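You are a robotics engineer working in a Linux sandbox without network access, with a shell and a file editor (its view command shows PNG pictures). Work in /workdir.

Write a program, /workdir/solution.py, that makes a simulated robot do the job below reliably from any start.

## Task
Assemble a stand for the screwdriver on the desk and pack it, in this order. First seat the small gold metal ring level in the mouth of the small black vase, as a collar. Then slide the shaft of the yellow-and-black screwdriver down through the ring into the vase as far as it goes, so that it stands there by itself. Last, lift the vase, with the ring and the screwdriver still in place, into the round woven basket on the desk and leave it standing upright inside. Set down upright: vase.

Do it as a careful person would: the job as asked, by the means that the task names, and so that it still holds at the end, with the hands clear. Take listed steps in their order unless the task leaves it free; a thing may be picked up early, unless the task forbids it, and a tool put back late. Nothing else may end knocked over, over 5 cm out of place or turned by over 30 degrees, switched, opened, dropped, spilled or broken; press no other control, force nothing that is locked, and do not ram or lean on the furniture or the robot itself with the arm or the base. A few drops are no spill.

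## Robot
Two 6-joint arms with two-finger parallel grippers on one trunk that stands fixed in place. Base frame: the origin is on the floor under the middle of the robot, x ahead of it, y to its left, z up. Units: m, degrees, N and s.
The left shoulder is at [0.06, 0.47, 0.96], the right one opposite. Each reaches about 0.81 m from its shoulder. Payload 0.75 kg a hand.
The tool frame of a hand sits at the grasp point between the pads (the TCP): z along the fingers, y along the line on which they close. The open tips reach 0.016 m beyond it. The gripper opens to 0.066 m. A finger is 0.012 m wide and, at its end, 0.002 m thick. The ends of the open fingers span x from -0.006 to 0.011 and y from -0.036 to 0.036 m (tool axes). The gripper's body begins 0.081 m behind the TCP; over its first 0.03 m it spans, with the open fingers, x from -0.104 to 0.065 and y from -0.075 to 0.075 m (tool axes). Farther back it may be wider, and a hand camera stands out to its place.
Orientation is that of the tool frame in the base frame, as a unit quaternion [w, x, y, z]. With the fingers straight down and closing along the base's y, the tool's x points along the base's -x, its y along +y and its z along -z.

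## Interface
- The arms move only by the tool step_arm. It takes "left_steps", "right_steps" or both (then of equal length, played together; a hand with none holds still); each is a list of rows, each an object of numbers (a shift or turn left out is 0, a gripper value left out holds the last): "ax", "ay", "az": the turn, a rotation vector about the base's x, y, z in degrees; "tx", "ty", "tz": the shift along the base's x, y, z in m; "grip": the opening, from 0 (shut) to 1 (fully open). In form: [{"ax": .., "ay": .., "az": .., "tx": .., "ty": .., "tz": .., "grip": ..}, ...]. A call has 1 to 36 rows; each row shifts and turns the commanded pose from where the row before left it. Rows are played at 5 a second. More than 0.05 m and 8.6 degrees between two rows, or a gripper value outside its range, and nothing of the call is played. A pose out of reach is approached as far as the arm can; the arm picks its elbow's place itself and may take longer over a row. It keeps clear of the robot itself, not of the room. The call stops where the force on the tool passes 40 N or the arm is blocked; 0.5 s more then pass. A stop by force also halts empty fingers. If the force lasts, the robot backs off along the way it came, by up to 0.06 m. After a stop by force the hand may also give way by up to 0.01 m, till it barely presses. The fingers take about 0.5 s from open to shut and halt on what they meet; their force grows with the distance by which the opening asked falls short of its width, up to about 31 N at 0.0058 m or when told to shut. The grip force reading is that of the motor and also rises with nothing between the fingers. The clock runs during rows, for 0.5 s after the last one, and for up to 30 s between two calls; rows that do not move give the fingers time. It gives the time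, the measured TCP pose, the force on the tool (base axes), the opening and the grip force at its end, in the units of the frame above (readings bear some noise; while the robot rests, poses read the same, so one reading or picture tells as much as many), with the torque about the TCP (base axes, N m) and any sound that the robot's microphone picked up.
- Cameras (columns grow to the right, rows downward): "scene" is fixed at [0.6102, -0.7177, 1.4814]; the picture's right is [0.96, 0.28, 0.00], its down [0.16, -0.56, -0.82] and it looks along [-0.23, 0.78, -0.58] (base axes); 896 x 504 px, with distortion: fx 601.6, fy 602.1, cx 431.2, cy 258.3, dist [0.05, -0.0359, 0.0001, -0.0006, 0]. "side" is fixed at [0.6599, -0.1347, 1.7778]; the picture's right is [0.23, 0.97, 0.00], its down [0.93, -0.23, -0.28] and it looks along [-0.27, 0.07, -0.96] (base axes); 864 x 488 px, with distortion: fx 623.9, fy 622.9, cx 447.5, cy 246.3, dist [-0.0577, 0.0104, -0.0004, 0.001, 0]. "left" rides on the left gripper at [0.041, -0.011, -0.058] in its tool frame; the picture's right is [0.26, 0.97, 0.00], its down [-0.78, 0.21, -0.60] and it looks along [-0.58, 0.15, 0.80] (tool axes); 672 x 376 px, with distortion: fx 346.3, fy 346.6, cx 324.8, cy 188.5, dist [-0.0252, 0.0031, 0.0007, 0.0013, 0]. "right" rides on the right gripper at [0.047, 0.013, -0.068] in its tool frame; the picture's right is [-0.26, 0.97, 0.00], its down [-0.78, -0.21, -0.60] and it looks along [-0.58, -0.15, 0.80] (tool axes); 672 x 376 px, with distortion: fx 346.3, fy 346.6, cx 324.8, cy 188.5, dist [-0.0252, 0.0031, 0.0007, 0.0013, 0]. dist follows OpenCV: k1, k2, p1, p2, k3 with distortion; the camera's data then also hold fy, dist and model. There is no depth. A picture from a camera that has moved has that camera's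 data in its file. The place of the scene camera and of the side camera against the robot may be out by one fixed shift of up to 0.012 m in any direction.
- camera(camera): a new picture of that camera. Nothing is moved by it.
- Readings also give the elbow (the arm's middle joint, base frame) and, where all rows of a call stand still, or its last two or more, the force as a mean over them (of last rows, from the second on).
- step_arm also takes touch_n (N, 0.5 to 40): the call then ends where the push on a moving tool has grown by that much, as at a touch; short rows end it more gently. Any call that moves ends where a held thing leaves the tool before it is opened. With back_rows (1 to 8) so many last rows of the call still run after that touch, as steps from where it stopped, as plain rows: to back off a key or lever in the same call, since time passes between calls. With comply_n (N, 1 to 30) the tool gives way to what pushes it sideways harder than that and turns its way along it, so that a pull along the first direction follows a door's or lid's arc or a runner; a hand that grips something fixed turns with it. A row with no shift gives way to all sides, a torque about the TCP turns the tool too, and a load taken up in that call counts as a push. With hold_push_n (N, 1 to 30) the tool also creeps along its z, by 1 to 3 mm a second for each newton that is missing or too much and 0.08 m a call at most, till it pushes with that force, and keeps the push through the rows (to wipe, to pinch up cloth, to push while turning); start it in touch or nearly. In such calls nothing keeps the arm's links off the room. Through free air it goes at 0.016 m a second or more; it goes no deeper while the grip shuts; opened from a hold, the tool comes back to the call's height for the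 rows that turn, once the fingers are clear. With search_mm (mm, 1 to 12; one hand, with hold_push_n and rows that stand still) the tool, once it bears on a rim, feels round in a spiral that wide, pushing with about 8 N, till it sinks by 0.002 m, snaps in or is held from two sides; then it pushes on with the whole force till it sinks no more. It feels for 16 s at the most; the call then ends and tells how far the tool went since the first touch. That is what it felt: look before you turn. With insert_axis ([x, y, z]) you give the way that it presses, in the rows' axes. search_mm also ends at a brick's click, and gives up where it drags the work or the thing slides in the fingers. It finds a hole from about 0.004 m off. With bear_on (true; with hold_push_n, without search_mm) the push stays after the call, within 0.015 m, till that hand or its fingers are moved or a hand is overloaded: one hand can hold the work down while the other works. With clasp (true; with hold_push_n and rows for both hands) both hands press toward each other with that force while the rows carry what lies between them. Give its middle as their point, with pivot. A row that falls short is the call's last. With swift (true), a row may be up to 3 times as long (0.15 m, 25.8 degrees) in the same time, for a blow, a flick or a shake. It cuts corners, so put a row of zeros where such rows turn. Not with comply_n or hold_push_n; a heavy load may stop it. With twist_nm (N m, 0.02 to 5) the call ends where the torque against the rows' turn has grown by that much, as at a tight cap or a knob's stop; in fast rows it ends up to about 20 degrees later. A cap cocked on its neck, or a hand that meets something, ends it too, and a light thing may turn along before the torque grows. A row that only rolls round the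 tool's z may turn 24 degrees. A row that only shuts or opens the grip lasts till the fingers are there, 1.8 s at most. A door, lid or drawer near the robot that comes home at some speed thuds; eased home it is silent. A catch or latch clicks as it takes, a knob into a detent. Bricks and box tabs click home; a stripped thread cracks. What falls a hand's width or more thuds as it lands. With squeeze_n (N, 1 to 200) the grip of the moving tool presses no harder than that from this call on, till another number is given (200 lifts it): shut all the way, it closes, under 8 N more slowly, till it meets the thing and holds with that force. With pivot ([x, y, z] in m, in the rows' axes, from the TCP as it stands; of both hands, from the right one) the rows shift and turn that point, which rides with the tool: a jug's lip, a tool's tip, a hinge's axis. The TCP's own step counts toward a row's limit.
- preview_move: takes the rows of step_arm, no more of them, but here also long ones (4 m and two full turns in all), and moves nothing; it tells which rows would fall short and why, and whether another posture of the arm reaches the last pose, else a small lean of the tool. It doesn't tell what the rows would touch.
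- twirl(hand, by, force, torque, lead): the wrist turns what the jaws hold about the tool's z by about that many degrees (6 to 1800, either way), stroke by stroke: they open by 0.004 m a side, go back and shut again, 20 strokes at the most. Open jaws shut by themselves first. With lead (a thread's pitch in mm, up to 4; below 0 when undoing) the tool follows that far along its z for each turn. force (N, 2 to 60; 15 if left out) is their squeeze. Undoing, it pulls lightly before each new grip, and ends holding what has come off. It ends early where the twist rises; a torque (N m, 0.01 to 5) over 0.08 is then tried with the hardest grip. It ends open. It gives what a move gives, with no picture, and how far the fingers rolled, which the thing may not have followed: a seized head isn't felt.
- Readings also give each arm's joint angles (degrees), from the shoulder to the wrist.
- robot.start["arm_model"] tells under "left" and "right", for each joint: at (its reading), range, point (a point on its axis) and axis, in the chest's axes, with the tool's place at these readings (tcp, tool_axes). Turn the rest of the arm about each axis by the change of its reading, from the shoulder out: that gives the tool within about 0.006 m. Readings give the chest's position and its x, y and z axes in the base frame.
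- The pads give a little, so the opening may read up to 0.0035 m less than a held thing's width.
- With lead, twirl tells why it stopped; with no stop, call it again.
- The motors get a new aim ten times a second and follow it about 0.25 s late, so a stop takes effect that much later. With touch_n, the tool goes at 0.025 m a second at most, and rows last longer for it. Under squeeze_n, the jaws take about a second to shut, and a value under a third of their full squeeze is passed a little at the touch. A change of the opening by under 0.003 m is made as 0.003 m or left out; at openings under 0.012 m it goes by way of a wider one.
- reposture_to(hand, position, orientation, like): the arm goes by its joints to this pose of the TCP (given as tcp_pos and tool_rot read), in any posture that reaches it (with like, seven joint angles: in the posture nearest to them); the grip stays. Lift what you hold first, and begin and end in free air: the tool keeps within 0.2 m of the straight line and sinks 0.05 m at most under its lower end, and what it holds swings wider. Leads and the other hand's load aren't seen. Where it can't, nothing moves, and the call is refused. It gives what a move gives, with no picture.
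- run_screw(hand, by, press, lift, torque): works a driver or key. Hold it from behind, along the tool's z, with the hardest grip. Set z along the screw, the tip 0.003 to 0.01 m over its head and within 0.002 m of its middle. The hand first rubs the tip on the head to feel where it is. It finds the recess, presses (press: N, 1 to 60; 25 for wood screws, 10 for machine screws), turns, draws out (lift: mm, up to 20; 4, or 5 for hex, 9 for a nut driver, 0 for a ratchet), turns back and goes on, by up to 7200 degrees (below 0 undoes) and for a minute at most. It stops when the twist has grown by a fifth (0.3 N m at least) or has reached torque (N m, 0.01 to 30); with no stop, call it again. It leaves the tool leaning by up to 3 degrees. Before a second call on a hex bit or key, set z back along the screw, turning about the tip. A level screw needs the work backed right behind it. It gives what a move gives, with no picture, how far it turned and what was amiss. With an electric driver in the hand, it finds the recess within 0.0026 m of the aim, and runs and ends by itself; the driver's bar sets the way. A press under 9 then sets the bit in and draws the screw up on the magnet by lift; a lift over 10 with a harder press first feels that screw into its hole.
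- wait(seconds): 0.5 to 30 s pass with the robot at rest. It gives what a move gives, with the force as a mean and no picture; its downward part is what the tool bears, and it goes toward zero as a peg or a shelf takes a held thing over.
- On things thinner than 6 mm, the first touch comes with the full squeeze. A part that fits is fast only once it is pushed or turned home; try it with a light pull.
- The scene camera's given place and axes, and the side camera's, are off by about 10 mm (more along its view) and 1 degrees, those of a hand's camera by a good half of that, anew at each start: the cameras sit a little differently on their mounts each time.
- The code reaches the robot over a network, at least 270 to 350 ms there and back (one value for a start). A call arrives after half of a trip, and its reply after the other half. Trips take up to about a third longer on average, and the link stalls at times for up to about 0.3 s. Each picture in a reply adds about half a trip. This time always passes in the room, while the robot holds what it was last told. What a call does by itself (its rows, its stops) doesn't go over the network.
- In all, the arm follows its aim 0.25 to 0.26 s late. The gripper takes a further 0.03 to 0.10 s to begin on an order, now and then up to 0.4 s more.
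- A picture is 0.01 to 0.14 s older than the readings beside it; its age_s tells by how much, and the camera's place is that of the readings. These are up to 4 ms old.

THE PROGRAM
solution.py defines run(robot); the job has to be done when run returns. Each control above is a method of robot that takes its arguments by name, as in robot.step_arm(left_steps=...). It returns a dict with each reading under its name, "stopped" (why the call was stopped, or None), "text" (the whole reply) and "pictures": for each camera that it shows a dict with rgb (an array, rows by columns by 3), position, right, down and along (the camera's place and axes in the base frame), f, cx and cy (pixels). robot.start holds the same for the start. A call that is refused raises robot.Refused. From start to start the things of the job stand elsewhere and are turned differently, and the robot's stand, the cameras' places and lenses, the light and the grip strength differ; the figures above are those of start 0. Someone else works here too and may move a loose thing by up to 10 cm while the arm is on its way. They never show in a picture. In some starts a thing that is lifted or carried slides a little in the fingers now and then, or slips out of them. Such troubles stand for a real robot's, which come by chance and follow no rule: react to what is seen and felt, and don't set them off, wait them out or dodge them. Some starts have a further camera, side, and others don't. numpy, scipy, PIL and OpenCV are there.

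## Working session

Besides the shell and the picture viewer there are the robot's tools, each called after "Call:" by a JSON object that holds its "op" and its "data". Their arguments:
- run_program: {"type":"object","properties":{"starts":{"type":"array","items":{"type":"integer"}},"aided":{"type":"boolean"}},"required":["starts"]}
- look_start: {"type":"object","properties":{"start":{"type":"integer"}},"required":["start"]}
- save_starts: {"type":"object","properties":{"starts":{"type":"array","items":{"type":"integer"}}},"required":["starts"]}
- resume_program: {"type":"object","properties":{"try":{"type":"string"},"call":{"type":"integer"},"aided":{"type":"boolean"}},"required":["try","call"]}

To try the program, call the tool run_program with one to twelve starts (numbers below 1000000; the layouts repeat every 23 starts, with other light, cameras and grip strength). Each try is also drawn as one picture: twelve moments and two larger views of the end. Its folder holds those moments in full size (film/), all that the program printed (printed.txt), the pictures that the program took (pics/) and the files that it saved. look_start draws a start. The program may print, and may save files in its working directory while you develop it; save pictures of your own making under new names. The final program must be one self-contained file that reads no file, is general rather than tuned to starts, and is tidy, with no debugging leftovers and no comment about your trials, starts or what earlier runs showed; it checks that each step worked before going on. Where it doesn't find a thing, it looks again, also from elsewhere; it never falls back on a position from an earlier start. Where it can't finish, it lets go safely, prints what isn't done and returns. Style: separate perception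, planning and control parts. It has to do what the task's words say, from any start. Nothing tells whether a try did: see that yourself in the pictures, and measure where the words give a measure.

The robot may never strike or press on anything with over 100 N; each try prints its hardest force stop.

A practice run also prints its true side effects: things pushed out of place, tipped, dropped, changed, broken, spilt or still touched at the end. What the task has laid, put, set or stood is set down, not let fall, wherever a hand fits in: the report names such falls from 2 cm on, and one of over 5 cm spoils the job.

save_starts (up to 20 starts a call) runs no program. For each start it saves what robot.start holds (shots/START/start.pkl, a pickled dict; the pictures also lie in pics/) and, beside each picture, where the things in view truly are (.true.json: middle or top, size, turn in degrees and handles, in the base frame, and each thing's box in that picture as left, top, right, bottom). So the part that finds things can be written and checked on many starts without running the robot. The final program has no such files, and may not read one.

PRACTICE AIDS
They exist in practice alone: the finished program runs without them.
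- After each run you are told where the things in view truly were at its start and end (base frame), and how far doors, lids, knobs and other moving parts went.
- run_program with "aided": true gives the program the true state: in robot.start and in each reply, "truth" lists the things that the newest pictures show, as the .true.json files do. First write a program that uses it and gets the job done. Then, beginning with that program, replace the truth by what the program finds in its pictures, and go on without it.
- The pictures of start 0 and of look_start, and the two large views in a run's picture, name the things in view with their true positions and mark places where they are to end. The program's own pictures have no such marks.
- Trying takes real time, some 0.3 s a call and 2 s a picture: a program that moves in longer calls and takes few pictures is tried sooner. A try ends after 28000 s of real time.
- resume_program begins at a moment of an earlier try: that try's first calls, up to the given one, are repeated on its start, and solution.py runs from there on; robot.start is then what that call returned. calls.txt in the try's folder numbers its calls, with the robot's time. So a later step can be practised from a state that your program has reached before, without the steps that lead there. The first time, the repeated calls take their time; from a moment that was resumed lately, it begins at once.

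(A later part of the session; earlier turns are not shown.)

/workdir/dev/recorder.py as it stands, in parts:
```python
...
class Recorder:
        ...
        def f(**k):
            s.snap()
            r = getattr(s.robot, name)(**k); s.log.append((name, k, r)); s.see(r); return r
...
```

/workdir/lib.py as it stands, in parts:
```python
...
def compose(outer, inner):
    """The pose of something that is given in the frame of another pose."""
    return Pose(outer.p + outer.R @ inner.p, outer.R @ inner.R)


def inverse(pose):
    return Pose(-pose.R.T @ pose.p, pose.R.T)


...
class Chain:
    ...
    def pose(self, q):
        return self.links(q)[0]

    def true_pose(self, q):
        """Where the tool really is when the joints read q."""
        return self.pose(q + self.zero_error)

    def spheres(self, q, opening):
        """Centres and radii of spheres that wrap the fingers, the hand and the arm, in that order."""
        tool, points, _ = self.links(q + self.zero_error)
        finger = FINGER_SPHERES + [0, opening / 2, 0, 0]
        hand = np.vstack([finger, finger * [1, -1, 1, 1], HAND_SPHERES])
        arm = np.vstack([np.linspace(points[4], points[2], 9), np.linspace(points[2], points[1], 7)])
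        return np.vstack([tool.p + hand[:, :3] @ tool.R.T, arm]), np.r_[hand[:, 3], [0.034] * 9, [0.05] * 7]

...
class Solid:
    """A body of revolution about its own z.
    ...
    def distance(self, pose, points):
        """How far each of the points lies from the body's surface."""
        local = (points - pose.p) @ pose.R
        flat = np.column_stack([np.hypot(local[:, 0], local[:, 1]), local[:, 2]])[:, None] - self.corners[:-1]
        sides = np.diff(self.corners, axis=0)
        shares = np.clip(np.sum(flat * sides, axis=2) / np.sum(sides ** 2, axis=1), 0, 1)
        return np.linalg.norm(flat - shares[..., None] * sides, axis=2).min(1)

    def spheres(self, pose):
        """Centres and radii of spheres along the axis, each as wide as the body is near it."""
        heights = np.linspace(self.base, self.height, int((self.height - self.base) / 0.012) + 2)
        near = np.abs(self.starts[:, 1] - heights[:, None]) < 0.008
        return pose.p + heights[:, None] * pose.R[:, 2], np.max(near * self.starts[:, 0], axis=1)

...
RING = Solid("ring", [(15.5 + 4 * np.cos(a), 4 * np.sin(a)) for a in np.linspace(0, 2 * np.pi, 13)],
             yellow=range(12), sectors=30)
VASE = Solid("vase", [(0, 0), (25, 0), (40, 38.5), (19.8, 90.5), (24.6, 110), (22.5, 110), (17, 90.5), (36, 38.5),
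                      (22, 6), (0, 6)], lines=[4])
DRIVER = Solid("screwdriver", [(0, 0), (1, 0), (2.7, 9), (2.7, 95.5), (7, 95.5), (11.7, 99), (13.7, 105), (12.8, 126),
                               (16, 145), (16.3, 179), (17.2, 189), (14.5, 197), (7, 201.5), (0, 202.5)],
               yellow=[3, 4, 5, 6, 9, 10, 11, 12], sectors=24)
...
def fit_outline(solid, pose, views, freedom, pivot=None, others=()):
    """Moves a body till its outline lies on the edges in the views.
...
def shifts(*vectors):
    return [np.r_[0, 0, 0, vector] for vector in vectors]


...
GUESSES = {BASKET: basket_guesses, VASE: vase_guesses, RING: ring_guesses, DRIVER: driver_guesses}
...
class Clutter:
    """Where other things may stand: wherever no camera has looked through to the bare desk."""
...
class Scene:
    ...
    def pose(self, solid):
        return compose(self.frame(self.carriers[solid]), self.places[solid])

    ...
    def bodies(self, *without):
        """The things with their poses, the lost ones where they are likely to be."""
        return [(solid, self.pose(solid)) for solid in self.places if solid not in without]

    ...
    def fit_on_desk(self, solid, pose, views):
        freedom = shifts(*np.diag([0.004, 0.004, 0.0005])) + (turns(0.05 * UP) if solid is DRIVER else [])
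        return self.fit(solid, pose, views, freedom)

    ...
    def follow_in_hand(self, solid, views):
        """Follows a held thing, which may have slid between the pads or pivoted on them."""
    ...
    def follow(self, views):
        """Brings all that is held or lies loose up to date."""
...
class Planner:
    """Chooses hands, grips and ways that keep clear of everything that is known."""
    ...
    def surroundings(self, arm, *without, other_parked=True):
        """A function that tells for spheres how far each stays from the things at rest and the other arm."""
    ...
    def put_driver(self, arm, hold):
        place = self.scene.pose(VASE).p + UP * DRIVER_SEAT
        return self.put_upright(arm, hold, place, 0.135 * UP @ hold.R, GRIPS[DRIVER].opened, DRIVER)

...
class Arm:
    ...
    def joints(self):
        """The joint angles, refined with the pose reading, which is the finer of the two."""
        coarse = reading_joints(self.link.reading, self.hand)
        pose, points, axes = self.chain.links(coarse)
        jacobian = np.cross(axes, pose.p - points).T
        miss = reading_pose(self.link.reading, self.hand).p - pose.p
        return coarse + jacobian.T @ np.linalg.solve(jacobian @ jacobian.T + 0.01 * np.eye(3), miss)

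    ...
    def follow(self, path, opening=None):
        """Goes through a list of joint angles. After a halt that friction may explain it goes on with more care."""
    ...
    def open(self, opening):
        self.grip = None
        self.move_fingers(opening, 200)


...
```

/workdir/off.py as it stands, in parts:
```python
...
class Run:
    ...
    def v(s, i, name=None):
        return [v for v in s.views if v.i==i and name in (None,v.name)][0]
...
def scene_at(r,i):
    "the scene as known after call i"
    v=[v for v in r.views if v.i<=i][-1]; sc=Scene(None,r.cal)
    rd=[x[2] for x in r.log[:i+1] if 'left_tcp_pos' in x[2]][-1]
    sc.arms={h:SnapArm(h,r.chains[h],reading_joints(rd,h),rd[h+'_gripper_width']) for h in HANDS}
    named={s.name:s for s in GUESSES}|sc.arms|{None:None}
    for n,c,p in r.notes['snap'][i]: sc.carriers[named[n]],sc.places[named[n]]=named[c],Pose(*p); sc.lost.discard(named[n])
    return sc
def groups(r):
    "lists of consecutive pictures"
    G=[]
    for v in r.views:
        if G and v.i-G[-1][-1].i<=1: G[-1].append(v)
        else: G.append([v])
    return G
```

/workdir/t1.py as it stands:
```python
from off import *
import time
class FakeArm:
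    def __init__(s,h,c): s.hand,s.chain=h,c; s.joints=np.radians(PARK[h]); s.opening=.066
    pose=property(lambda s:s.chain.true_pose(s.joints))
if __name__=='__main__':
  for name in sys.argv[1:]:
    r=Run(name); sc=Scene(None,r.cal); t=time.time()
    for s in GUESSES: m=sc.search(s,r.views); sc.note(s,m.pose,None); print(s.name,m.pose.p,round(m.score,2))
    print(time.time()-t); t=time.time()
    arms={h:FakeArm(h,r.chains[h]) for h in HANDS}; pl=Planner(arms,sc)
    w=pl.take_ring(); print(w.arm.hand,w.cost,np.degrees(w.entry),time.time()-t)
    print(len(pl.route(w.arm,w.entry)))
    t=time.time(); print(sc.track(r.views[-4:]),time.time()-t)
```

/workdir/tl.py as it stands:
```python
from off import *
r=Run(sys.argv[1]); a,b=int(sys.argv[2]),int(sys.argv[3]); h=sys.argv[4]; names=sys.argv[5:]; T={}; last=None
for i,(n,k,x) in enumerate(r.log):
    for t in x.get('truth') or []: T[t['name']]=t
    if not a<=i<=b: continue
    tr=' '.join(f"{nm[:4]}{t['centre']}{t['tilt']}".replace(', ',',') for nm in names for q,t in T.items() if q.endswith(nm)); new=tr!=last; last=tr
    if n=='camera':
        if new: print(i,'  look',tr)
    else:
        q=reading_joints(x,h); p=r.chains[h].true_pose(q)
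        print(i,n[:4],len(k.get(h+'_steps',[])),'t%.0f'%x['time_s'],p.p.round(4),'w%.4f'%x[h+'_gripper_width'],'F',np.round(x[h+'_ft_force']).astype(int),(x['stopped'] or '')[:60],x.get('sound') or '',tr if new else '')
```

```bash
cd /workdir && cat > t41.py <<'E'
from off import *
import glob, lib
FAT=Solid("fat",[(15.5+7*np.cos(a),7*np.sin(a)) for a in np.linspace(0,2*np.pi,13)])
def one(name):
    r=Run(name)
    st=[(i,n,a) for i,n,a in r.notes['steps']]
    ks=[k for k,(i,n,a) in enumerate(st) if n.startswith('seat')]
    if not ks or ks[0]+1>=len(st): return
    a,b=st[ks[0]][0],st[ks[0]+1][0]; hand='left' if st[ks[0]][2][0]=='l' else 'right'
    G=[g for g in groups(r) if a<g[0].i<=b]
    if len(G)<4: return
    G=G[:3]
    T=G[2][-1].T; tv=[np.array(t['centre']) for n,t in T.items() if n.endswith('vase')][0]; tr=[np.array(t['centre']) for n,t in T.items() if n.endswith('ring')][0]
    out={}
    sc=scene_at(r,G[0][0].i-1); arm=sc.arms[hand]; sc.portraits={s:{} for s in GUESSES}
    final=arm.chain.true_pose(G[2][0].joints[hand])
    def err(vp,place): return (((compose(final,place).p-vp)-(tr-tv))*1000)[:2]
    for k,g in enumerate(G):
        arm.joints=g[0].joints[hand]
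        try: sc.follow(g)
        except Setback as e: print(name,e); return
        out[f'all{k}']=err(sc.pose(VASE).p,sc.places[RING])
        own=[v for v in g if v.name==hand]; keep=dict(sc.places)
        sc.follow_in_hand(RING,own)
        m=sc.fit_on_desk(VASE,sc.pose(VASE),own)
        out[f'own{k}']=err(m.pose.p if m.score>.26 else sc.pose(VASE).p,sc.places[RING])
        for tag,s in(('fat',.004),('fatS',.0015)):
            m=fit_outline(VASE,sc.pose(VASE),own,shifts(*np.diag([s,s,.0005])),None,[(FAT,sc.pose(RING))])
            out[f'{tag}{k}']=err(m.pose.p if m.score>.26 else sc.pose(VASE).p,sc.places[RING])
        sc.places=keep
    return name,out
if __name__=='__main__':
    from multiprocessing import Pool
    names=[d[5:-8] for p in('029','030','032','037','038','040') for d in sorted(glob.glob(f'runs/{p}*/log.pkl'))]
    R=[x for x in Pool(2).map(one,names) if x]
    pickle.dump(R,open('v/t41.pkl','wb'))
    keys=list(R[0][1]); print(' '*14,*[f'{k:>5}' for k in keys])
    for n,o in R: print(f'{n:14}',*[f'{np.linalg.norm(o[k]):5.1f}' for k in keys])
    for f in(np.mean,np.max): print(f'{f.__name__:14}',*[f'{f([np.linalg.norm(o[k]) for n,o in R]):5.1f}' for k in keys])
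E
OMP_NUM_THREADS=1 timeout 570 python3 t41.py
```

```text
                all0  own0  fat0 fatS0  all1  own1  fat1 fatS1  all2  own2  fat2 fatS2
029_start23      0.8   0.7   1.0   0.9   1.1   0.8   0.6   0.7   0.5   0.4   0.5   0.4
029_start24      1.1   1.2   1.2   1.2   0.8   0.9   1.0   0.9   0.6   0.5   0.5   0.5
029_start30      1.2   1.0   0.8   0.9   1.0   0.8   0.7   0.7   1.3   0.8   0.8   0.8
029_start31      0.9   1.5   1.4   1.4   0.6   0.7   0.6   0.6   0.5   0.4   0.5   0.5
029_start35      1.2   1.5   0.7   0.7   1.3   1.1   1.1   1.1   1.7   1.4   1.4   1.4
029_start41      1.1   1.4   1.5   1.4   1.6   1.4   1.5   1.5   1.5   1.0   1.1   1.1
030_start42      0.8   0.6   0.5   0.5   0.4   0.2   0.2   0.2   0.9   0.7   0.7   0.7
030_start43      1.7   0.5   0.6   0.7   1.9   0.7   0.7   0.8   1.8   1.1   1.0   1.0
030_start44      0.7   0.8   0.7   0.7   0.6   0.3   0.3   0.4   0.5   0.9   0.9   0.9
030_start45      0.6   0.6   0.6   0.6   0.5   0.2   0.2   0.2   0.6   0.2   0.2   0.2
030_start48      0.6   0.5   0.4   0.4   0.6   0.4   0.4   0.4   0.6   0.9   0.9   0.9
030_start49      0.8   1.0   1.1   1.1   1.5   2.4   1.8   1.8   0.4   0.3   0.3   0.4
030_start50      1.3   0.7   0.8   0.8   1.1   0.5   0.5   0.5   0.9   0.3   0.3   0.3
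030_start51      0.1   0.3   0.3   0.3   0.4   0.5   0.5   0.5   0.5   0.4   0.4   0.4
030_start55      0.8   0.9   0.8   0.7   0.8   1.3   1.3   1.3   0.7   0.7   0.7   0.7
030_start56      0.5   0.5   0.5   0.5   0.6   0.4   0.4   0.4   0.4   0.2   0.2   0.2
032_start42      0.8   0.7   0.7   0.6   1.7   1.3   1.3   1.3   1.2   0.8   0.9   0.9
032_start44      0.9   0.6   0.6   0.6   0.9   1.1   1.0   1.0   1.0   0.9   0.9   0.9
032_start57      0.6   0.9   0.8   0.7   1.7   1.6   1.6   1.6   1.1   1.1   1.1   1.1
032_start58      1.8   1.7   1.7   1.7   1.7   1.9   1.9   1.9   1.8   1.7   1.7   1.7
032_start59      1.6   1.3   1.3   1.3   0.6   0.5   0.4   0.5   0.9   1.1   1.0   1.0
032_start60      1.2   1.3   1.3   1.4   0.8   1.0   1.1   1.1   0.3   0.4   0.4   0.4
032_start61      0.8   0.8   0.7   0.7   1.2   1.4   1.3   1.3   1.3   1.2   1.2   1.1
032_start62      0.3   0.5   1.0   0.7   0.7   0.9   0.9   0.9   0.7   0.5   0.5   0.5
037_start60      1.0   1.0   1.0   1.0   1.0   0.9   1.0   0.9   1.1   0.2   0.5   0.5
037_start61      2.1   0.7   0.8   0.9   1.8   1.1   1.2   1.2   1.4   0.4   0.4   0.4
037_start63      0.6   0.3   0.3   0.3   0.7   0.3   0.3   0.3   0.4   0.2   0.3   0.3
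037_start64      1.1   0.9   0.9   0.9   0.7   0.5   0.6   0.6   0.7   0.8   0.8   0.8
037_start75      1.4   0.9   1.0   1.0   0.4   0.4   0.4   0.4   0.6   0.2   0.2   0.2
037_start76      0.9   1.3   1.2   1.2   1.0   1.3   1.3   1.3   0.6   0.7   0.8   0.8
037_start81      0.7   0.3   0.1   0.2   1.4   0.9   0.9   0.9   1.0   1.0   1.0   1.0
037_start84      0.5   0.8   0.8   0.7   0.4   0.3   0.3   0.3   0.4   0.5   0.5   0.5
038_start85      1.6   0.8   0.9   0.9   1.0   0.8   0.8   0.8   1.3   0.8   0.7   0.8
038_start86      0.7   0.8   0.7   0.7   0.9   0.8   0.8   0.8   0.8   0.8   0.8   0.8
038_start87      1.7   1.4   1.3   1.3   2.4   1.7   1.7   1.7   1.2   0.6   0.6   0.6
038_start89      0.1   1.0   0.8   0.8   0.8   1.0   1.0   1.0   0.4   0.9   1.0   0.9
038_start91      0.4   0.7   0.6   0.6   0.6   0.5   0.5   0.5   0.1   0.2   0.2   0.2
038_start92      1.0   0.6   0.6   0.6   1.4   1.1   1.2   1.2   0.7   0.4   0.4   0.4
038_start93      0.7   1.2   1.2   1.2   0.7   1.0   1.0   1.0   0.2   0.7   0.5   0.6
038_start94      1.0   1.1   1.2   1.2   1.2   1.3   1.4   1.4   0.6   0.7   0.7   0.7
038_start95      1.1   0.0   0.1   0.1   0.4   0.5   0.4   0.4   0.2   0.9   0.9   0.9
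038_start96      1.0   1.3   1.3   1.2   1.0   1.2   1.1   1.1   0.5   0.4   0.4   0.4
040_start100     0.6   0.8   0.5   0.5   0.8   0.7   0.7   0.7   0.6   0.5   0.5   0.5
040_start101     2.7   0.5   0.5   0.6   1.4   1.4   1.3   1.3   0.4   0.3   0.3   0.3
040_start102     0.5   0.8   0.6   0.6   0.5   0.6   0.6   0.6   0.4   0.1   0.1   0.3
040_start103     1.4   1.2   1.2   1.2   0.9   0.8   0.7   0.8   0.7   0.5   0.4   0.4
040_start96      1.3   1.1   1.1   1.1   3.1   3.2   2.8   1.8   1.7   9.6   5.9   0.9
040_start97      0.9   0.7   0.7   0.7   1.5   1.1   1.1   1.1   1.0   0.9   0.9   0.9
040_start98      1.2   1.9   1.9   1.8   0.6   1.3   1.2   1.2   0.9   1.8   1.8   1.8
040_start99      0.7   0.3   0.3   0.2   0.8   0.2   0.3   0.3   0.9   0.3   0.3   0.2
mean             1.0   0.9   0.8   0.8   1.0   0.9   0.9   0.9   0.8   0.8   0.8   0.7
max              2.7   1.9   1.9   1.8   3.1   3.2   2.8   1.9   1.8   9.6   5.9   1.8
```

```bash
cd /workdir && python3 tl.py 040_start97 105 136 right screwdriver vase; cat src/50_control.py; cat > t42.py <<'E'
from off import *
r=Run('040_start97')
for i in (127,128,129):
    print(i,r.log[i][0],[(n,c,np.round(p[0],4)) for n,c,p in r.notes['snap'][i]])
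sc=scene_at(r,129)
sc.clutter=r.notes.get('clutter')
print(r.notes.keys())
E
python3 t42.py; cat t34.py | head -40
```

```text
105   look scre[0.48,-0.02,0.815]0 vase[0.32,0.18,0.855]0
108 step 16 t182 [ 0.3734 -0.0039  0.9435] w0.0450 F [-13 -27  -6]   
113 step 5 t186 [ 0.3906 -0.0131  0.8891] w0.0450 F [2 4 5]   
118 step 3 t190 [ 0.4023 -0.0161  0.8534] w0.0450 F [2 5 6]   
123 step 3 t194 [ 0.4125 -0.0193  0.8217] w0.0446 F [3 6 8]   
124 step 2 t195 [ 0.4127 -0.0193  0.8208] w0.0313 F [1 7 8]   scre[0.481,-0.02,0.815]1 vase[0.32,0.18,0.855]0
125 step 9 t198 [ 0.3722 -0.0048  0.9442] w0.0313 F [ -1  -2 -10]   scre[0.44,-0.005,0.938]1 vase[0.32,0.18,0.855]0
128   look scre[0.44,-0.005,0.939]1 vase[0.32,0.18,0.855]0
130 step 4 t205 [ 0.4103 -0.0205  0.91  ] w0.0313 F [1 2 5]   scre[0.478,-0.02,0.904]1 vase[0.32,0.18,0.855]0
131 step 7 t207 [ 0.4113 -0.0204  0.8296] w0.0313 F [3 4 5]   scre[0.479,-0.02,0.824]1 vase[0.32,0.18,0.855]0
132 step 5 t209 [ 0.4105 -0.0203  0.822 ] w0.0313 F [2 3 5]   scre[0.478,-0.019,0.816]1 vase[0.32,0.18,0.855]0
133 step 2 t211 [ 0.4105 -0.0203  0.822 ] w0.0454 F [ -5 -10  -2]   scre[0.478,-0.019,0.815]0 vase[0.32,0.18,0.855]0
134 step 7 t213 [ 0.3812 -0.0105  0.9082] w0.0454 F [ 0  0 -8]   
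135 step 14 t217 [ 0.2112 -0.2594  1.1228] w0.0659 F [ 6 10  7]   
# ======================================================================================
# Control
# ======================================================================================

# A soft joint rests behind its aim: it sags by SAG x its gravity moment, and friction holds it
# up to PLAY + PLAY_PER_LOAD x that moment to either side (degrees; moments in N m).
SAG = np.array([0.0, 0.163, 0.09, 0.73, 0.73, 0.0])
PLAY = np.array([0.16, 0.38, 0.27, 0.16, 0.16, 0.17])
PLAY_PER_LOAD = np.array([0.0, 0.095, 0.025, 0.0, 0.0, 0.0])
TAKE_UP = np.radians([0.15, 0.2, 0.2, 0.2, 0.2, 0.2])  # the travel over which half of the play is taken up
NIMBLE = np.array([0.7, 0.25, 0.8, 1.0, 1.0, 0.3])  # how much each joint is used for the last millimetres
# In a stretched arm, friction reads as nearly the force that stops a call, and more so at speed.
# With a burden, the shoulder and the elbow then turn no more than CAREFUL_ROW in a row.
STRETCHED, BENT = np.radians([65, 100])  # angles of the elbow
CAREFUL_ROW = np.radians([0.5, 1.0])
MOST_ROWS, CAREFUL_ROWS = 36, 4  # in one call; with a burden the grip is checked more often
# A hand is held up if it trails its command by more than MOST_LAG, or ends more than MOST_MISS from its goal.
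MOST_LAG, MOST_MISS = 0.08, 0.025


class Link:
    """The line to the robot, which keeps the newest readings."""

    def __init__(self, robot):
        self.robot = robot
        self.reading = robot.start

    def call(self, control, **arguments):
        try:
            reply = getattr(self.robot, control)(**arguments)
        except self.robot.Refused as refusal:
            raise Setback(f"{control} was refused: {refusal}") from refusal
        if "left_tcp_pos" in reply:
            self.reading = reply
        return reply

    def picture(self, camera):
        return View(camera, self.call("camera", camera=camera)["pictures"][camera], self.reading)


class Arm:
    """Moves one hand to true poses, making up for the sag and the friction of its joints."""

    def __init__(self, link, hand, chain):
        self.link, self.hand, self.chain = link, hand, chain
        self.grip = None
        self.synchronise()

    @property
    def joints(self):
        """The joint angles, refined with the pose reading, which is the finer of the two."""
        coarse = reading_joints(self.link.reading, self.hand)
        pose, points, axes = self.chain.links(coarse)
        jacobian = np.cross(axes, pose.p - points).T
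        miss = reading_pose(self.link.reading, self.hand).p - pose.p
        return coarse + jacobian.T @ np.linalg.solve(jacobian @ jacobian.T + 0.01 * np.eye(3), miss)

    @property
    def pose(self):
        return self.chain.true_pose(self.joints)

    @property
    def opening(self):
        return self.link.reading[self.hand + "_gripper_width"]

    @property
    def burden(self):
        return self.grip.mass if self.grip else 0.0

    @property
    def has_lost_load(self):
        return self.grip is not None and self.opening < (self.grip.closed + self.grip.least) / 2

    def synchronise(self):
        """Makes the robot's commanded pose a known one, close to where the arm stands."""
        q = self.joints
        self.push = np.zeros(6)  # each joint's place within its play, from -1 to 1
        self.command = self.chain.pose(q - self.lag(q, self.push))
        x, y, z, w = Rotation.from_matrix(self.command.R).as_quat()
        self.link.call("reposture_to", hand=self.hand, position=self.command.p.tolist(),
                       orientation=[float(w), float(x), float(y), float(z)],
                       like=np.degrees(np.insert(q, 2, 0.0)).tolist())

    def sag_and_play(self, q):
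        pose, points, axes = self.chain.links(q)
        masses = ((points[2], 0.9, 2), (points[4], 0.75, 3), (0.6 * points[4] + 0.4 * pose.p, 0.75, 5),
                  (pose.p, self.burden, 5))
        moment = np.zeros(6)
        for place, mass, carriers in masses:
            moment[:carriers] += np.sum(np.cross(place - points, -9.81 * mass * UP) * axes, axis=1)[:carriers]
        return np.radians(SAG * moment), np.radians(PLAY + PLAY_PER_LOAD * np.abs(moment))

    def lag(self, q, push):
        sag, play = self.sag_and_play(q)
        return sag - push * play

    def commands(self, path, haste):
        """The poses to command for a list of joint angles. What the lag model misses now is carried along."""
        q = self.joints
        aim = q - self.lag(q, self.push)
        expected = self.chain.pose(aim)
        shift, twist = self.command.p - expected.p, turn_vector(self.command.R @ expected.R.T)
        commands, last, length = [], self.command, 0.0
        for goal in path:
            self.push = np.clip(self.push + (goal - q) / TAKE_UP, -1, 1)
            length += np.linalg.norm(self.chain.pose(goal).p - self.chain.pose(q).p)
            q, last_aim, aim = goal, aim, goal - self.lag(goal, self.push)
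            share, pose = np.exp(-length / 0.25), self.chain.pose(aim)
            command = Pose(pose.p + share * shift, turn(share * twist) @ pose.R)
            distance, angle = apart(last, command)
            largest = haste * CAREFUL_ROW * np.interp(q[2], [STRETCHED, BENT], [1, 10])
            parts = 1 + int(max(distance / 0.049, np.degrees(angle) / 8.5, *np.abs(aim - last_aim)[1:3] / largest))
            commands += [between(last, command, (part + 1) / parts) for part in range(parts)]
            last = command
        return commands + [last]

    def row_to(self, command):
        step = np.r_[command.p - self.command.p, np.degrees(turn_vector(command.R @ self.command.R.T))]
        self.command = command
        return dict(zip(("tx", "ty", "tz", "ax", "ay", "az"), step.round(9).tolist()))

    def play(self, commands, opening):
        """Plays commands in as many calls as it takes, and tells whether all went smoothly."""
        size = CAREFUL_ROWS if self.burden else MOST_ROWS
        for first in range(0, len(commands), size):
            rows = [self.row_to(command) for command in commands[first:first + size]]
            if opening is not None and first == 0:
                rows[0]["grip"] = opening / FULL_OPENING
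            reply = self.link.call("step_arm", **{self.hand + "_steps": rows})
            lag = np.linalg.norm(self.command.p - reading_pose(reply, self.hand).p)
            if reply["stopped"] or lag > MOST_LAG or self.has_lost_load:
                return False
        return True

    def follow(self, path, opening=None):
        """Goes through a list of joint angles. After a halt that friction may explain it goes on with more care."""
        goal = self.chain.true_pose(path[-1])
        for haste in (1 if self.burden else 10, 0.7, 0.4):
            if self.play(self.commands(path, haste), opening) and np.linalg.norm(goal.p - self.pose.p) < MOST_MISS:
                return
            self.synchronise()
            if self.has_lost_load:
                raise Setback(f"the load has slipped out of the {self.hand} hand")
            if self.joints[2] > (STRETCHED + BENT) / 2 or len(path) < 2:
                break
            path = path[np.argmin(np.linalg.norm(np.array(path) - self.joints, axis=1)):]
        raise Setback(f"the {self.hand} arm was held up")

    def swing(self, goal, pace=0.03):
        """Goes to joint angles along a straight line in joint space."""
        start = self.joints
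        travel = np.linalg.norm(self.chain.pose(goal).p - self.chain.pose(start).p)
        count = int(max(travel / pace, np.abs(goal - start).max() / (4 * pace))) + 1
        self.follow([start + (goal - start) * s for s in eased(count)])

    def slide(self, goal, pace=0.02, free_axis=None, opening=None):
        """Goes to a true pose along a straight line."""
        q, start = self.joints, self.pose
        distance, angle = apart(start, goal)
        path = []
        for share in eased(int(max(distance / pace, angle / (4 * pace))) + 1):
            q = self.chain.solve(between(start, goal, share), q, free_axis)
            if q is None:
                raise Setback(f"the {self.hand} hand cannot reach its goal")
            path.append(q)
        self.follow(path, opening)

    def nudge(self, shift):
        """Shifts the TCP by a few millimetres, mainly with the joints that have the least friction."""
        q = self.joints
        pose, points, axes = self.chain.links(q + self.chain.zero_error)
        jacobian = np.cross(axes, pose.p - points).T * NIMBLE
        self.follow([q + NIMBLE * (jacobian.T @ np.linalg.solve(jacobian @ jacobian.T + 1e-4 * np.eye(3), shift))])

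    def settle(self, goal, tolerance=0.0012, free_axis=None):
        """Slides to a pose, then corrects until the readings agree with its place."""
        self.slide(goal, free_axis=free_axis)
        for _ in range(6):
            miss = goal.p - self.pose.p
            if np.linalg.norm(miss) < tolerance:
                break
            self.nudge(miss)
            if np.linalg.norm(goal.p - self.pose.p) > max(0.008, 0.8 * np.linalg.norm(miss)):
                raise Setback(f"something is in the way of the {self.hand} hand")

    def move_fingers(self, opening, squeeze):
        rows = [{"grip": opening / FULL_OPENING}, {"tz": 0.0}]
        self.link.call("step_arm", **{self.hand + "_steps": rows}, squeeze_n=squeeze)

    def close(self, grip):
        """Closes the fingers on a thing, and tells whether they hold it well."""
        self.grip = grip
        self.move_fingers(grip.closed, grip.squeeze)
        return grip.least < self.opening < grip.most

    def open(self, opening):
        self.grip = None
        self.move_fingers(opening, 200)
127 camera [('basket', None, array([ 0.4559, -0.1443,  0.8009])), ('vase', None, array([0.3213, 0.18  , 0.8007])), ('ring', 'vase', array([-0.0009, -0.001 ,  0.11  ])), ('screwdriver', 'right', array([-0.1501,  0.0007,  0.0639]))]
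128 camera [('basket', None, array([ 0.4559, -0.1443,  0.8009])), ('vase', None, array([0.3213, 0.18  , 0.8007])), ('ring', 'vase', array([-0.0009, -0.001 ,  0.11  ])), ('screwdriver', 'right', array([-0.1501,  0.0007,  0.0639]))]
129 camera [('basket', None, array([ 0.4545, -0.1444,  0.8008])), ('vase', None, array([0.321 , 0.1795, 0.8006])), ('ring', 'vase', array([-0.0009, -0.001 ,  0.11  ])), ('screwdriver', 'right', array([-0.1526, -0.0023,  0.0655]))]
dict_keys(['snap', 'steps', 'cal', 'said'])
from t4 import *
import time
def dropped(seed,raw=False):
    rng=np.random.default_rng(seed); l=L[seed%23]; sc=build(l); base=sc.pose(DRIVER)
    def gap(p):
        c,r=DRIVER.spheres(p)
        return min([np.min(sc.clutter.beside(c)-r)]+[np.min(o.distance(q,c)-r) for o,q in sc.bodies(DRIVER,RING)])
    sc.note(RING,standing(l[0:2],.911),VASE)
    for k in range(200):
        dv=(rng.uniform(.05,.1)*heading(rng.uniform(0,6.28)) if rng.random()<.3 else 0)+np.array([rng.uniform(-.12,.02),0,0]); yaw=rng.normal()*.2
        p=lying_driver(base.p+dv+.14*(heading(yaw)-heading(0)),yaw)
        if gap(p)>.005: break
    side=heading(yaw+np.pi/2)*rng.choice([-1,-1,1]); 
    for k in range(int(rng.uniform(10,45))):
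        if gap(shifted(p,.002*side))<0: break
        p=shifted(p,.002*side)
    sc.note(DRIVER,p,None); pl=Planner(arms,sc)
    if raw: return sc,pl
    t=time.time(); w=pl.take_driver(); t1=time.time()-t
    out=f'{seed} d{(p.p-base.p)[:2].round(2)} y{np.degrees(yaw):.0f} gap {gap(p):.3f} '+(f'{w.arm.hand[0]} {w.cost:.1f}' if w else 'NONE')+f' {t1:.0f}s'
    if not w or w.cost>DRAG_COST:
        t=time.time(); d=pl.drag_driver(); out+=' | drag '+(f'{d.way.arm.hand[0]} {d.way.cost:.1f} {d.cost:.1f} {d.shift[:2].round(2)} a{compose(inverse(p),d.way.goal).p[2]:.2f}' if d else 'NONE')+f' {time.time()-t:.0f}s'
    return out
if __name__=='__main__':
    from multiprocessing import Pool
    R=Pool(2).map(dropped,range(int(sys.argv[1]),int(sys.argv[2])),1); print(len(R)); print('\n'.join(r for r in R if '|' in r))
```

```bash
cd /workdir && cat t4.py | head -50; cat src/35_clutter.py; cat mkstate.py; cat dev/go.py; cat dev/common.py 2>/dev/null | head -40
```

```text
import os; os.environ['OMP_NUM_THREADS']=os.environ['OPENBLAS_NUM_THREADS']='1'
from t1 import *
L=np.load('layouts.npy'); s=pickle.load(open('shots/0/start.pkl','rb'))
arms={h:FakeArm(h,Chain(s,h)) for h in HANDS}
def d(w): return 'None' if not w else '%s %.1f %s'%(w.arm.hand[0],w.cost,np.degrees(w.entry).round().astype(int))
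def fake_clutter(l):
    g=desk_grid(CELL); box=lambda c,h:np.all(np.abs(g[...,:2]-c)<h,axis=-1)
    taken=box(l[:2]+[.01,.165],[.03,.055])|box(l[:2]+[.22,.05],[.12,.1])|box([l[0]+.145,l[7]-.08-.15],[.14,.145])|box([.6,l[1]+.45],[.96-l[0]-.31,.18])
    c=Clutter.__new__(Clutter); c.corner=g[0,0,:2]; c.gaps=CELL*(ndimage.distance_transform_edt(~taken)-ndimage.distance_transform_edt(taken)); return c
def build(l):
    sc=Scene(None,None); sc.clutter=fake_clutter(l)
    sc.note(VASE,standing(l[0:2]),None); sc.note(RING,standing(l[2:4],.8045),None); sc.note(DRIVER,lying_driver(l[4:6]+[.1,0],0),None); sc.note(BASKET,standing(l[6:8]),None)
    return sc
def plan(sc):
    pl=Planner(arms,sc); v=sc.pose(VASE).p; w=pl.take_ring(); out=f'{v[:2].round(2)}'
    out+=f' ring {w.arm.hand[0]} {w.cost:.1f} t{np.degrees(np.arcsin(-w.goal.R[2,0])):.0f}' if w else ' ring NONE'
    sc.note(RING,standing(v,.911),VASE); w=pl.press_ring([0,np.pi]); out+=f' press {w.arm.hand[0]} {w.cost:.1f}' if w else ' press NONE'
    w=pl.take_driver()
    if w:
        h=compose(inverse(sc.pose(DRIVER)),w.goal); p=pl.put_driver(w.arm,h)
        out+=f' | drv {w.cost-p.cost:.1f} t{np.degrees(np.arcsin(w.goal.R[0,2])):.0f} r{np.degrees(np.arcsin(w.goal.R[1,2])):.0f} a{h.p[2]:.3f} put {p.arm.hand[0]} {p.cost:.1f} e{np.degrees(w.entry[2]):.0f},{np.degrees(p.entry[2]):.0f}'
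    else: out+=' | drv NONE'
    sc.note(DRIVER,standing(v,.812),VASE)
    w=pl.take_vase()
    if w:
        h=compose(inverse(sc.pose(VASE)),w.goal); p=pl.put_vase(w.arm,h)
        out+=f' | vase {w.arm.hand[0]} {w.cost-p.cost:.1f} p{np.degrees(np.arcsin(-w.goal.R[2,2])):.0f} put {p.cost:.1f} e{np.degrees(w.arm.chain.solve(w.goal,w.entry,UP)[2]):.0f},{np.degrees(p.entry[2]):.0f}'
    else: out+=' | vase NONE'
    return out
def displaced(seed):
    rng=np.random.default_rng(seed); l=L[seed%23]; s=[VASE,RING,DRIVER,BASKET,VASE][seed%5]
    for k in range(300):
        sc=build(l); dv=rng.uniform(.05,.1)*heading(rng.uniform(0,6.28)); p=shifted(sc.pose(s),dv); c,r=s.spheres(p)
        if s is BASKET: c=c[-1:]; r=r[-1:]
        g=ndimage.map_coordinates(sc.clutter.gaps,(c[:,:2]-sc.clutter.corner).T/CELL,order=1,mode='nearest')
        ok=np.min(g-r)>.012 and np.min(c[:,0]-r*.7)>l[0]-.06
        for o,q in sc.bodies(s):
            c2,r2=o.spheres(q); ok&=np.min(np.linalg.norm(c[:,None,:2]-c2[:,:2],axis=2)-r[:,None]-r2)>.012
        if ok: sc.note(s,p,None); return f'{seed} {s.name[:4]} {dv[:2].round(2)} '+plan(sc)
    return f'{seed} none'
if __name__=='__main__':
    from multiprocessing import Pool
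    if sys.argv[1]=='base':
        def f(i): return f'{i} '+plan(build(L[i]))
        print('\n'.join(Pool(2).map(f,range(23))))
    else: print('\n'.join(Pool(2).map(displaced,range(int(sys.argv[1]),int(sys.argv[2])),1)))
def bare_desk(views):
    """For each view, the cells of the desk where it shows the same wood grain as the other views do."""
    def smooth(image, width):
        return cv2.GaussianBlur(image, (0, 0), width / CELL)

    grid, grains, tints, masks = desk_grid(CELL), [], [], []
    for view in views:
        red, green, blue, _ = cv2.split(smooth(sample(view.colours, view.project(grid)), 0.001))
        grain = green - smooth(green, 0.004)
        grains.append(grain / np.sqrt(smooth(grain ** 2, 0.006) + 0.004 ** 2) * view.sees(grid))
        tints.append(smooth(red - blue, 0.002))
    total = np.sum(grains, axis=0)
    for grain, tint in zip(grains, tints):
        rest = total - grain
        power = np.sqrt(smooth(grain ** 2, 0.006) * smooth(rest ** 2, 0.006) + 0.3)
        agrees = smooth(grain * rest, 0.006) > 0.55 * power
        usual = np.median(tint[agrees]) if agrees.any() else 0.0
        masks.append(agrees & (grain != 0) & (np.abs(tint - usual) < 0.1 + 0.4 * abs(usual)))
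    return masks


class Clutter:
    """Where other things may stand: wherever no camera has looked through to the bare desk."""

    LOW, HIGH = DESK_Z + 0.03, DESK_Z + 0.1  # such things reach at least the one height, and may reach the other

    def __init__(self, views, bodies):
        grid = desk_grid(CELL)
        self.corner = grid[0, 0, :2]
        layers = np.array([grid + height * UP for height in (0.0, 0.04)])
        sightings = np.zeros(layers.shape[:3])
        for view, bare in zip(views, bare_desk(views)):
            behind = view.p + (layers - view.p) * (DESK_Z - view.p[2]) / (layers[..., 2:] - view.p[2])
            sightings += sample(bare.astype(np.float32), (behind[..., :2] - self.corner)[..., ::-1] / CELL)
        free = sightings.min(0) > 1.5
        near_edge = np.argmax(np.any(ndimage.uniform_filter(free.astype(float), (11, 101)) > 0.8, axis=1))
        free[:near_edge + 1] = True
        for solid, pose in bodies:
            centres, radii = solid.spheres(pose)
            free |= np.any(np.linalg.norm(grid[:, :, None, :2] - centres[:, :2], axis=-1) < radii + 0.012, axis=-1)
        taken = ndimage.binary_opening(~free, np.ones((9, 9)))
        self.gaps = CELL * (ndimage.distance_transform_edt(~taken) - ndimage.distance_transform_edt(taken))

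    def beside(self, points):
        """How far each of the points lies beside the clutter, seen from above."""
        return ndimage.map_coordinates(self.gaps, (points[:, :2] - self.corner).T / CELL, order=1, mode="nearest")

    def nearness(self, centres, radii):
        """From 0, where spheres keep well clear, by 1, where they may well touch, to 4, where they surely do."""
        beside = self.beside(centres)
        low, high = (np.min(np.maximum(beside, centres[:, 2] - top) - radii) for top in (self.LOW, self.HIGH))
        return float(np.interp(high, [-0.02, 0.02], [1, 0]) + np.interp(low, [-0.02, 0.005], [3, 0]))
import pickle,sys,base64
log,notes=pickle.load(open(f'/workdir/runs/{sys.argv[1]}/log.pkl','rb')); n=int(sys.argv[2])
s=log[0][2]; start={k:s[k] for k in ('arm_model','chest position')}; start['pictures']={}; start['cameras']=s.get('cameras') or list(s['pictures'])
st=dict(start=start,cal=notes['cal'],snap=notes.get('snap',{}).get(n))
open('/workdir/dev/state.py','w').write('import pickle as _p, base64 as _b\nSTATE = _p.loads(_b.b64decode(%r))\n'%base64.b64encode(pickle.dumps(st)))
def main(rec):
    job = resume(rec); job.ring_is_level = True
    job.scene.lost.add(DRIVER)
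    job.work()
    print("stops", [(i, x["stopped"][30:60]) for i, (n, k, x) in enumerate(rec.log) if x.get("stopped")])
def resume(rec):
    rec.start["pictures"] = dict.fromkeys(rec.start["cameras"])
    job = Job(rec); rec.start["pictures"] = {}
    cal, scene = job.calibration, job.scene; cal.values = STATE["cal"]
    for h in HANDS: cal.chains[h].zero_error = cal.values[cal.slots[h]][6:].copy()
    named = {s.name: s for s in GUESSES} | job.arms | {None: None}
    for n, c, p in STATE["snap"] or []:
        scene.carriers[named[n]], scene.places[named[n]] = named[c], Pose(*p); scene.lost.discard(named[n]); scene.portraits[named[n]] = {}
        if c: scene.handled.add(named[n])
    scene.clutter = Clutter.__new__(Clutter); scene.clutter.corner = desk_grid(CELL)[0, 0, :2]; scene.clutter.gaps = np.ones((2, 2))
    return job
def tr(rec, name):
    t = [v for k, v in rec.T.items() if k.endswith(name)][0]; return f"{name} {t['centre']} tilt {t['tilt']}"
def est(job, s):
    p = job.scene.pose(s); return f"{s.name[:5]} {centre_of(s, p).round(4)} {np.degrees(lean(p)):.0f}"
```

```bash
cd /workdir && cat > t42.py <<'E'
from off import *
r=Run('040_start97')
sc=scene_at(r,129)
vs=[v for v in r.views if v.i<=42]
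sc0=scene_at(r,42); sc.clutter=Clutter(vs,sc0.bodies())
pl=Planner(sc.arms,sc); arm=sc.arms['right']; chain=arm.chain
w=pl.put_driver(arm,inverse(sc.places[DRIVER])); print(w.cost,np.degrees(arm.joints),np.degrees(w.entry),np.degrees(sc.arms['left'].joints))
gaps=pl.surroundings(arm,other_parked=False); start,goal=arm.joints,w.entry
load=[(DRIVER,sc.places[DRIVER])]
oc,orr=sc.arms['left'].chain.spheres(sc.arms['left'].joints,.066)
for arch in np.radians([0,10,22,30]):
    print('arch',np.degrees(arch))
    for s in np.linspace(0,1,9):
        q=start+s*(goal-start)-arch*np.sin(np.pi*s)*np.array([0,1,0,0,0,0])
        c,rad=chain.spheres(q,arm.opening); P=compose(chain.true_pose(q),sc.places[DRIVER]); c2,r2=DRIVER.spheres(P); c=np.vstack([c,c2]); rad=np.r_[rad,r2]
        g=gaps(c,rad); ta=(np.linalg.norm(c[:,None]-oc,axis=2)-orr).min(1)-rad
        print(round(s,2),chain.true_pose(q).p.round(3),'tip',P.p.round(3),'gap %.3f'%g.min(),g.argmin(),'arm %.3f'%ta.min(),'vase %.3f'%(VASE.distance(sc.pose(VASE),c)-rad).min(),'low %.3f'%np.min(c[:,2]-rad))
E
python3 t42.py
```

```text
0.23286226507538002 [ 63.   42.9  48.4 -18.8  85.4  61.9] [ 75.7452  36.2212  49.8755 133.8055 -38.6084  49.4357] [ 61.8 -28.1 106.3  -0.1  90.    7.6]
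arch 0.0
0.0 [ 0.372 -0.005  0.944] tip [ 0.538 -0.008  0.929] gap 0.079 66 arm 0.180 vase 0.126 low 0.910
0.12 [0.323 0.079 0.951] tip [0.483 0.102 0.911] gap 0.061 0 arm 0.167 vase 0.061 low 0.909
0.25 [0.278 0.151 0.992] tip [0.429 0.193 0.938] gap 0.040 66 arm 0.126 vase 0.043 low 0.910
0.38 [0.252 0.202 1.055] tip [0.396 0.253 0.991] gap 0.044 75 arm 0.064 vase 0.105 low 0.910
0.5 [0.251 0.228 1.121] tip [0.388 0.278 1.042] gap 0.007 74 arm 0.027 vase 0.159 low 0.910
0.62 [0.272 0.231 1.168] tip [0.396 0.274 1.066] gap 0.002 34 arm 0.022 vase 0.173 low 0.910
0.75 [0.303 0.218 1.182] tip [0.402 0.251 1.053] gap 0.002 31 arm 0.022 vase 0.163 low 0.910
0.88 [0.323 0.198 1.161] tip [0.381 0.218 1.007] gap 0.021 31 arm 0.041 vase 0.105 low 0.910
1.0 [0.317 0.175 1.116] tip [0.321 0.179 0.95 ] gap 0.036 58 arm 0.064 vase 0.043 low 0.910
arch 10.0
0.0 [ 0.372 -0.005  0.944] tip [ 0.538 -0.008  0.929] gap 0.079 66 arm 0.180 vase 0.126 low 0.910
0.12 [0.323 0.078 0.991] tip [0.483 0.103 0.958] gap 0.087 70 arm 0.160 vase 0.087 low 0.910
0.25 [0.274 0.143 1.072] tip [0.428 0.191 1.032] gap 0.061 30 arm 0.081 vase 0.130 low 0.910
0.38 [0.242 0.18  1.166] tip [0.39  0.239 1.119] gap 0.010 7 arm 0.030 vase 0.216 low 0.910
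0.5 [0.237 0.191 1.243] tip [0.378 0.254 1.182] gap -0.045 74 arm -0.025 vase 0.278 low 0.910
0.62 [0.258 0.19  1.282] tip [0.387 0.248 1.195] gap -0.016 14 arm 0.004 vase 0.277 low 0.910
0.75 [0.293 0.187 1.27 ] tip [0.396 0.235 1.149] gap -0.003 20 arm 0.017 vase 0.246 low 0.910
0.88 [0.319 0.184 1.209] tip [0.38  0.213 1.057] gap 0.009 26 arm 0.029 vase 0.151 low 0.910
1.0 [0.317 0.175 1.116] tip [0.321 0.179 0.95 ] gap 0.036 58 arm 0.064 vase 0.043 low 0.910
arch 22.0
0.0 [ 0.372 -0.005  0.944] tip [ 0.538 -0.008  0.929] gap 0.079 66 arm 0.180 vase 0.126 low 0.910
0.12 [0.321 0.074 1.04 ] tip [0.483 0.101 1.014] gap 0.114 30 arm 0.134 vase 0.128 low 0.910
0.25 [0.265 0.122 1.167] tip [0.421 0.173 1.142] gap 0.047 7 arm 0.067 vase 0.231 low 0.910
0.38 [0.222 0.132 1.291] tip [0.373 0.198 1.266] gap 0.015 71 arm 0.035 vase 0.353 low 0.910
0.5 [0.211 0.122 1.379] tip [0.356 0.194 1.342] gap 0.083 66 arm 0.103 vase 0.412 low 0.910
0.62 [0.234 0.12  1.409] tip [0.368 0.192 1.342] gap 0.101 26 arm 0.121 vase 0.400 low 0.910
0.75 [0.276 0.136 1.37 ] tip [0.385 0.2   1.262] gap 0.066 26 arm 0.086 vase 0.344 low 0.910
0.88 [0.313 0.162 1.264] tip [0.377 0.204 1.116] gap 0.009 26 arm 0.029 vase 0.207 low 0.910
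1.0 [0.317 0.175 1.116] tip [0.321 0.179 0.95 ] gap 0.036 58 arm 0.064 vase 0.043 low 0.910
arch 29.999999999999996
0.0 [ 0.372 -0.005  0.944] tip [ 0.538 -0.008  0.929] gap 0.079 66 arm 0.180 vase 0.126 low 0.910
0.12 [0.319 0.07  1.072] tip [0.481 0.098 1.051] gap 0.100 30 arm 0.120 vase 0.158 low 0.910
0.25 [0.255 0.1   1.227] tip [0.412 0.154 1.214] gap 0.043 0 arm 0.063 vase 0.298 low 0.910
0.38 [0.204 0.088 1.367] tip [0.355 0.156 1.358] gap 0.095 69 arm 0.115 vase 0.430 low 0.910
0.5 [0.188 0.063 1.459] tip [0.334 0.138 1.439] gap 0.178 66 arm 0.198 vase 0.496 low 0.910
0.62 [0.213 0.06  1.484] tip [0.349 0.14  1.433] gap 0.183 26 arm 0.203 vase 0.480 low 0.910
0.75 [0.263 0.095 1.431] tip [0.375 0.168 1.333] gap 0.129 26 arm 0.149 vase 0.405 low 0.910
0.88 [0.308 0.146 1.3  ] tip [0.375 0.194 1.156] gap 0.031 26 arm 0.051 vase 0.245 low 0.910
1.0 [0.317 0.175 1.116] tip [0.321 0.179 0.95 ] gap 0.036 58 arm 0.064 vase 0.043 low 0.910
```

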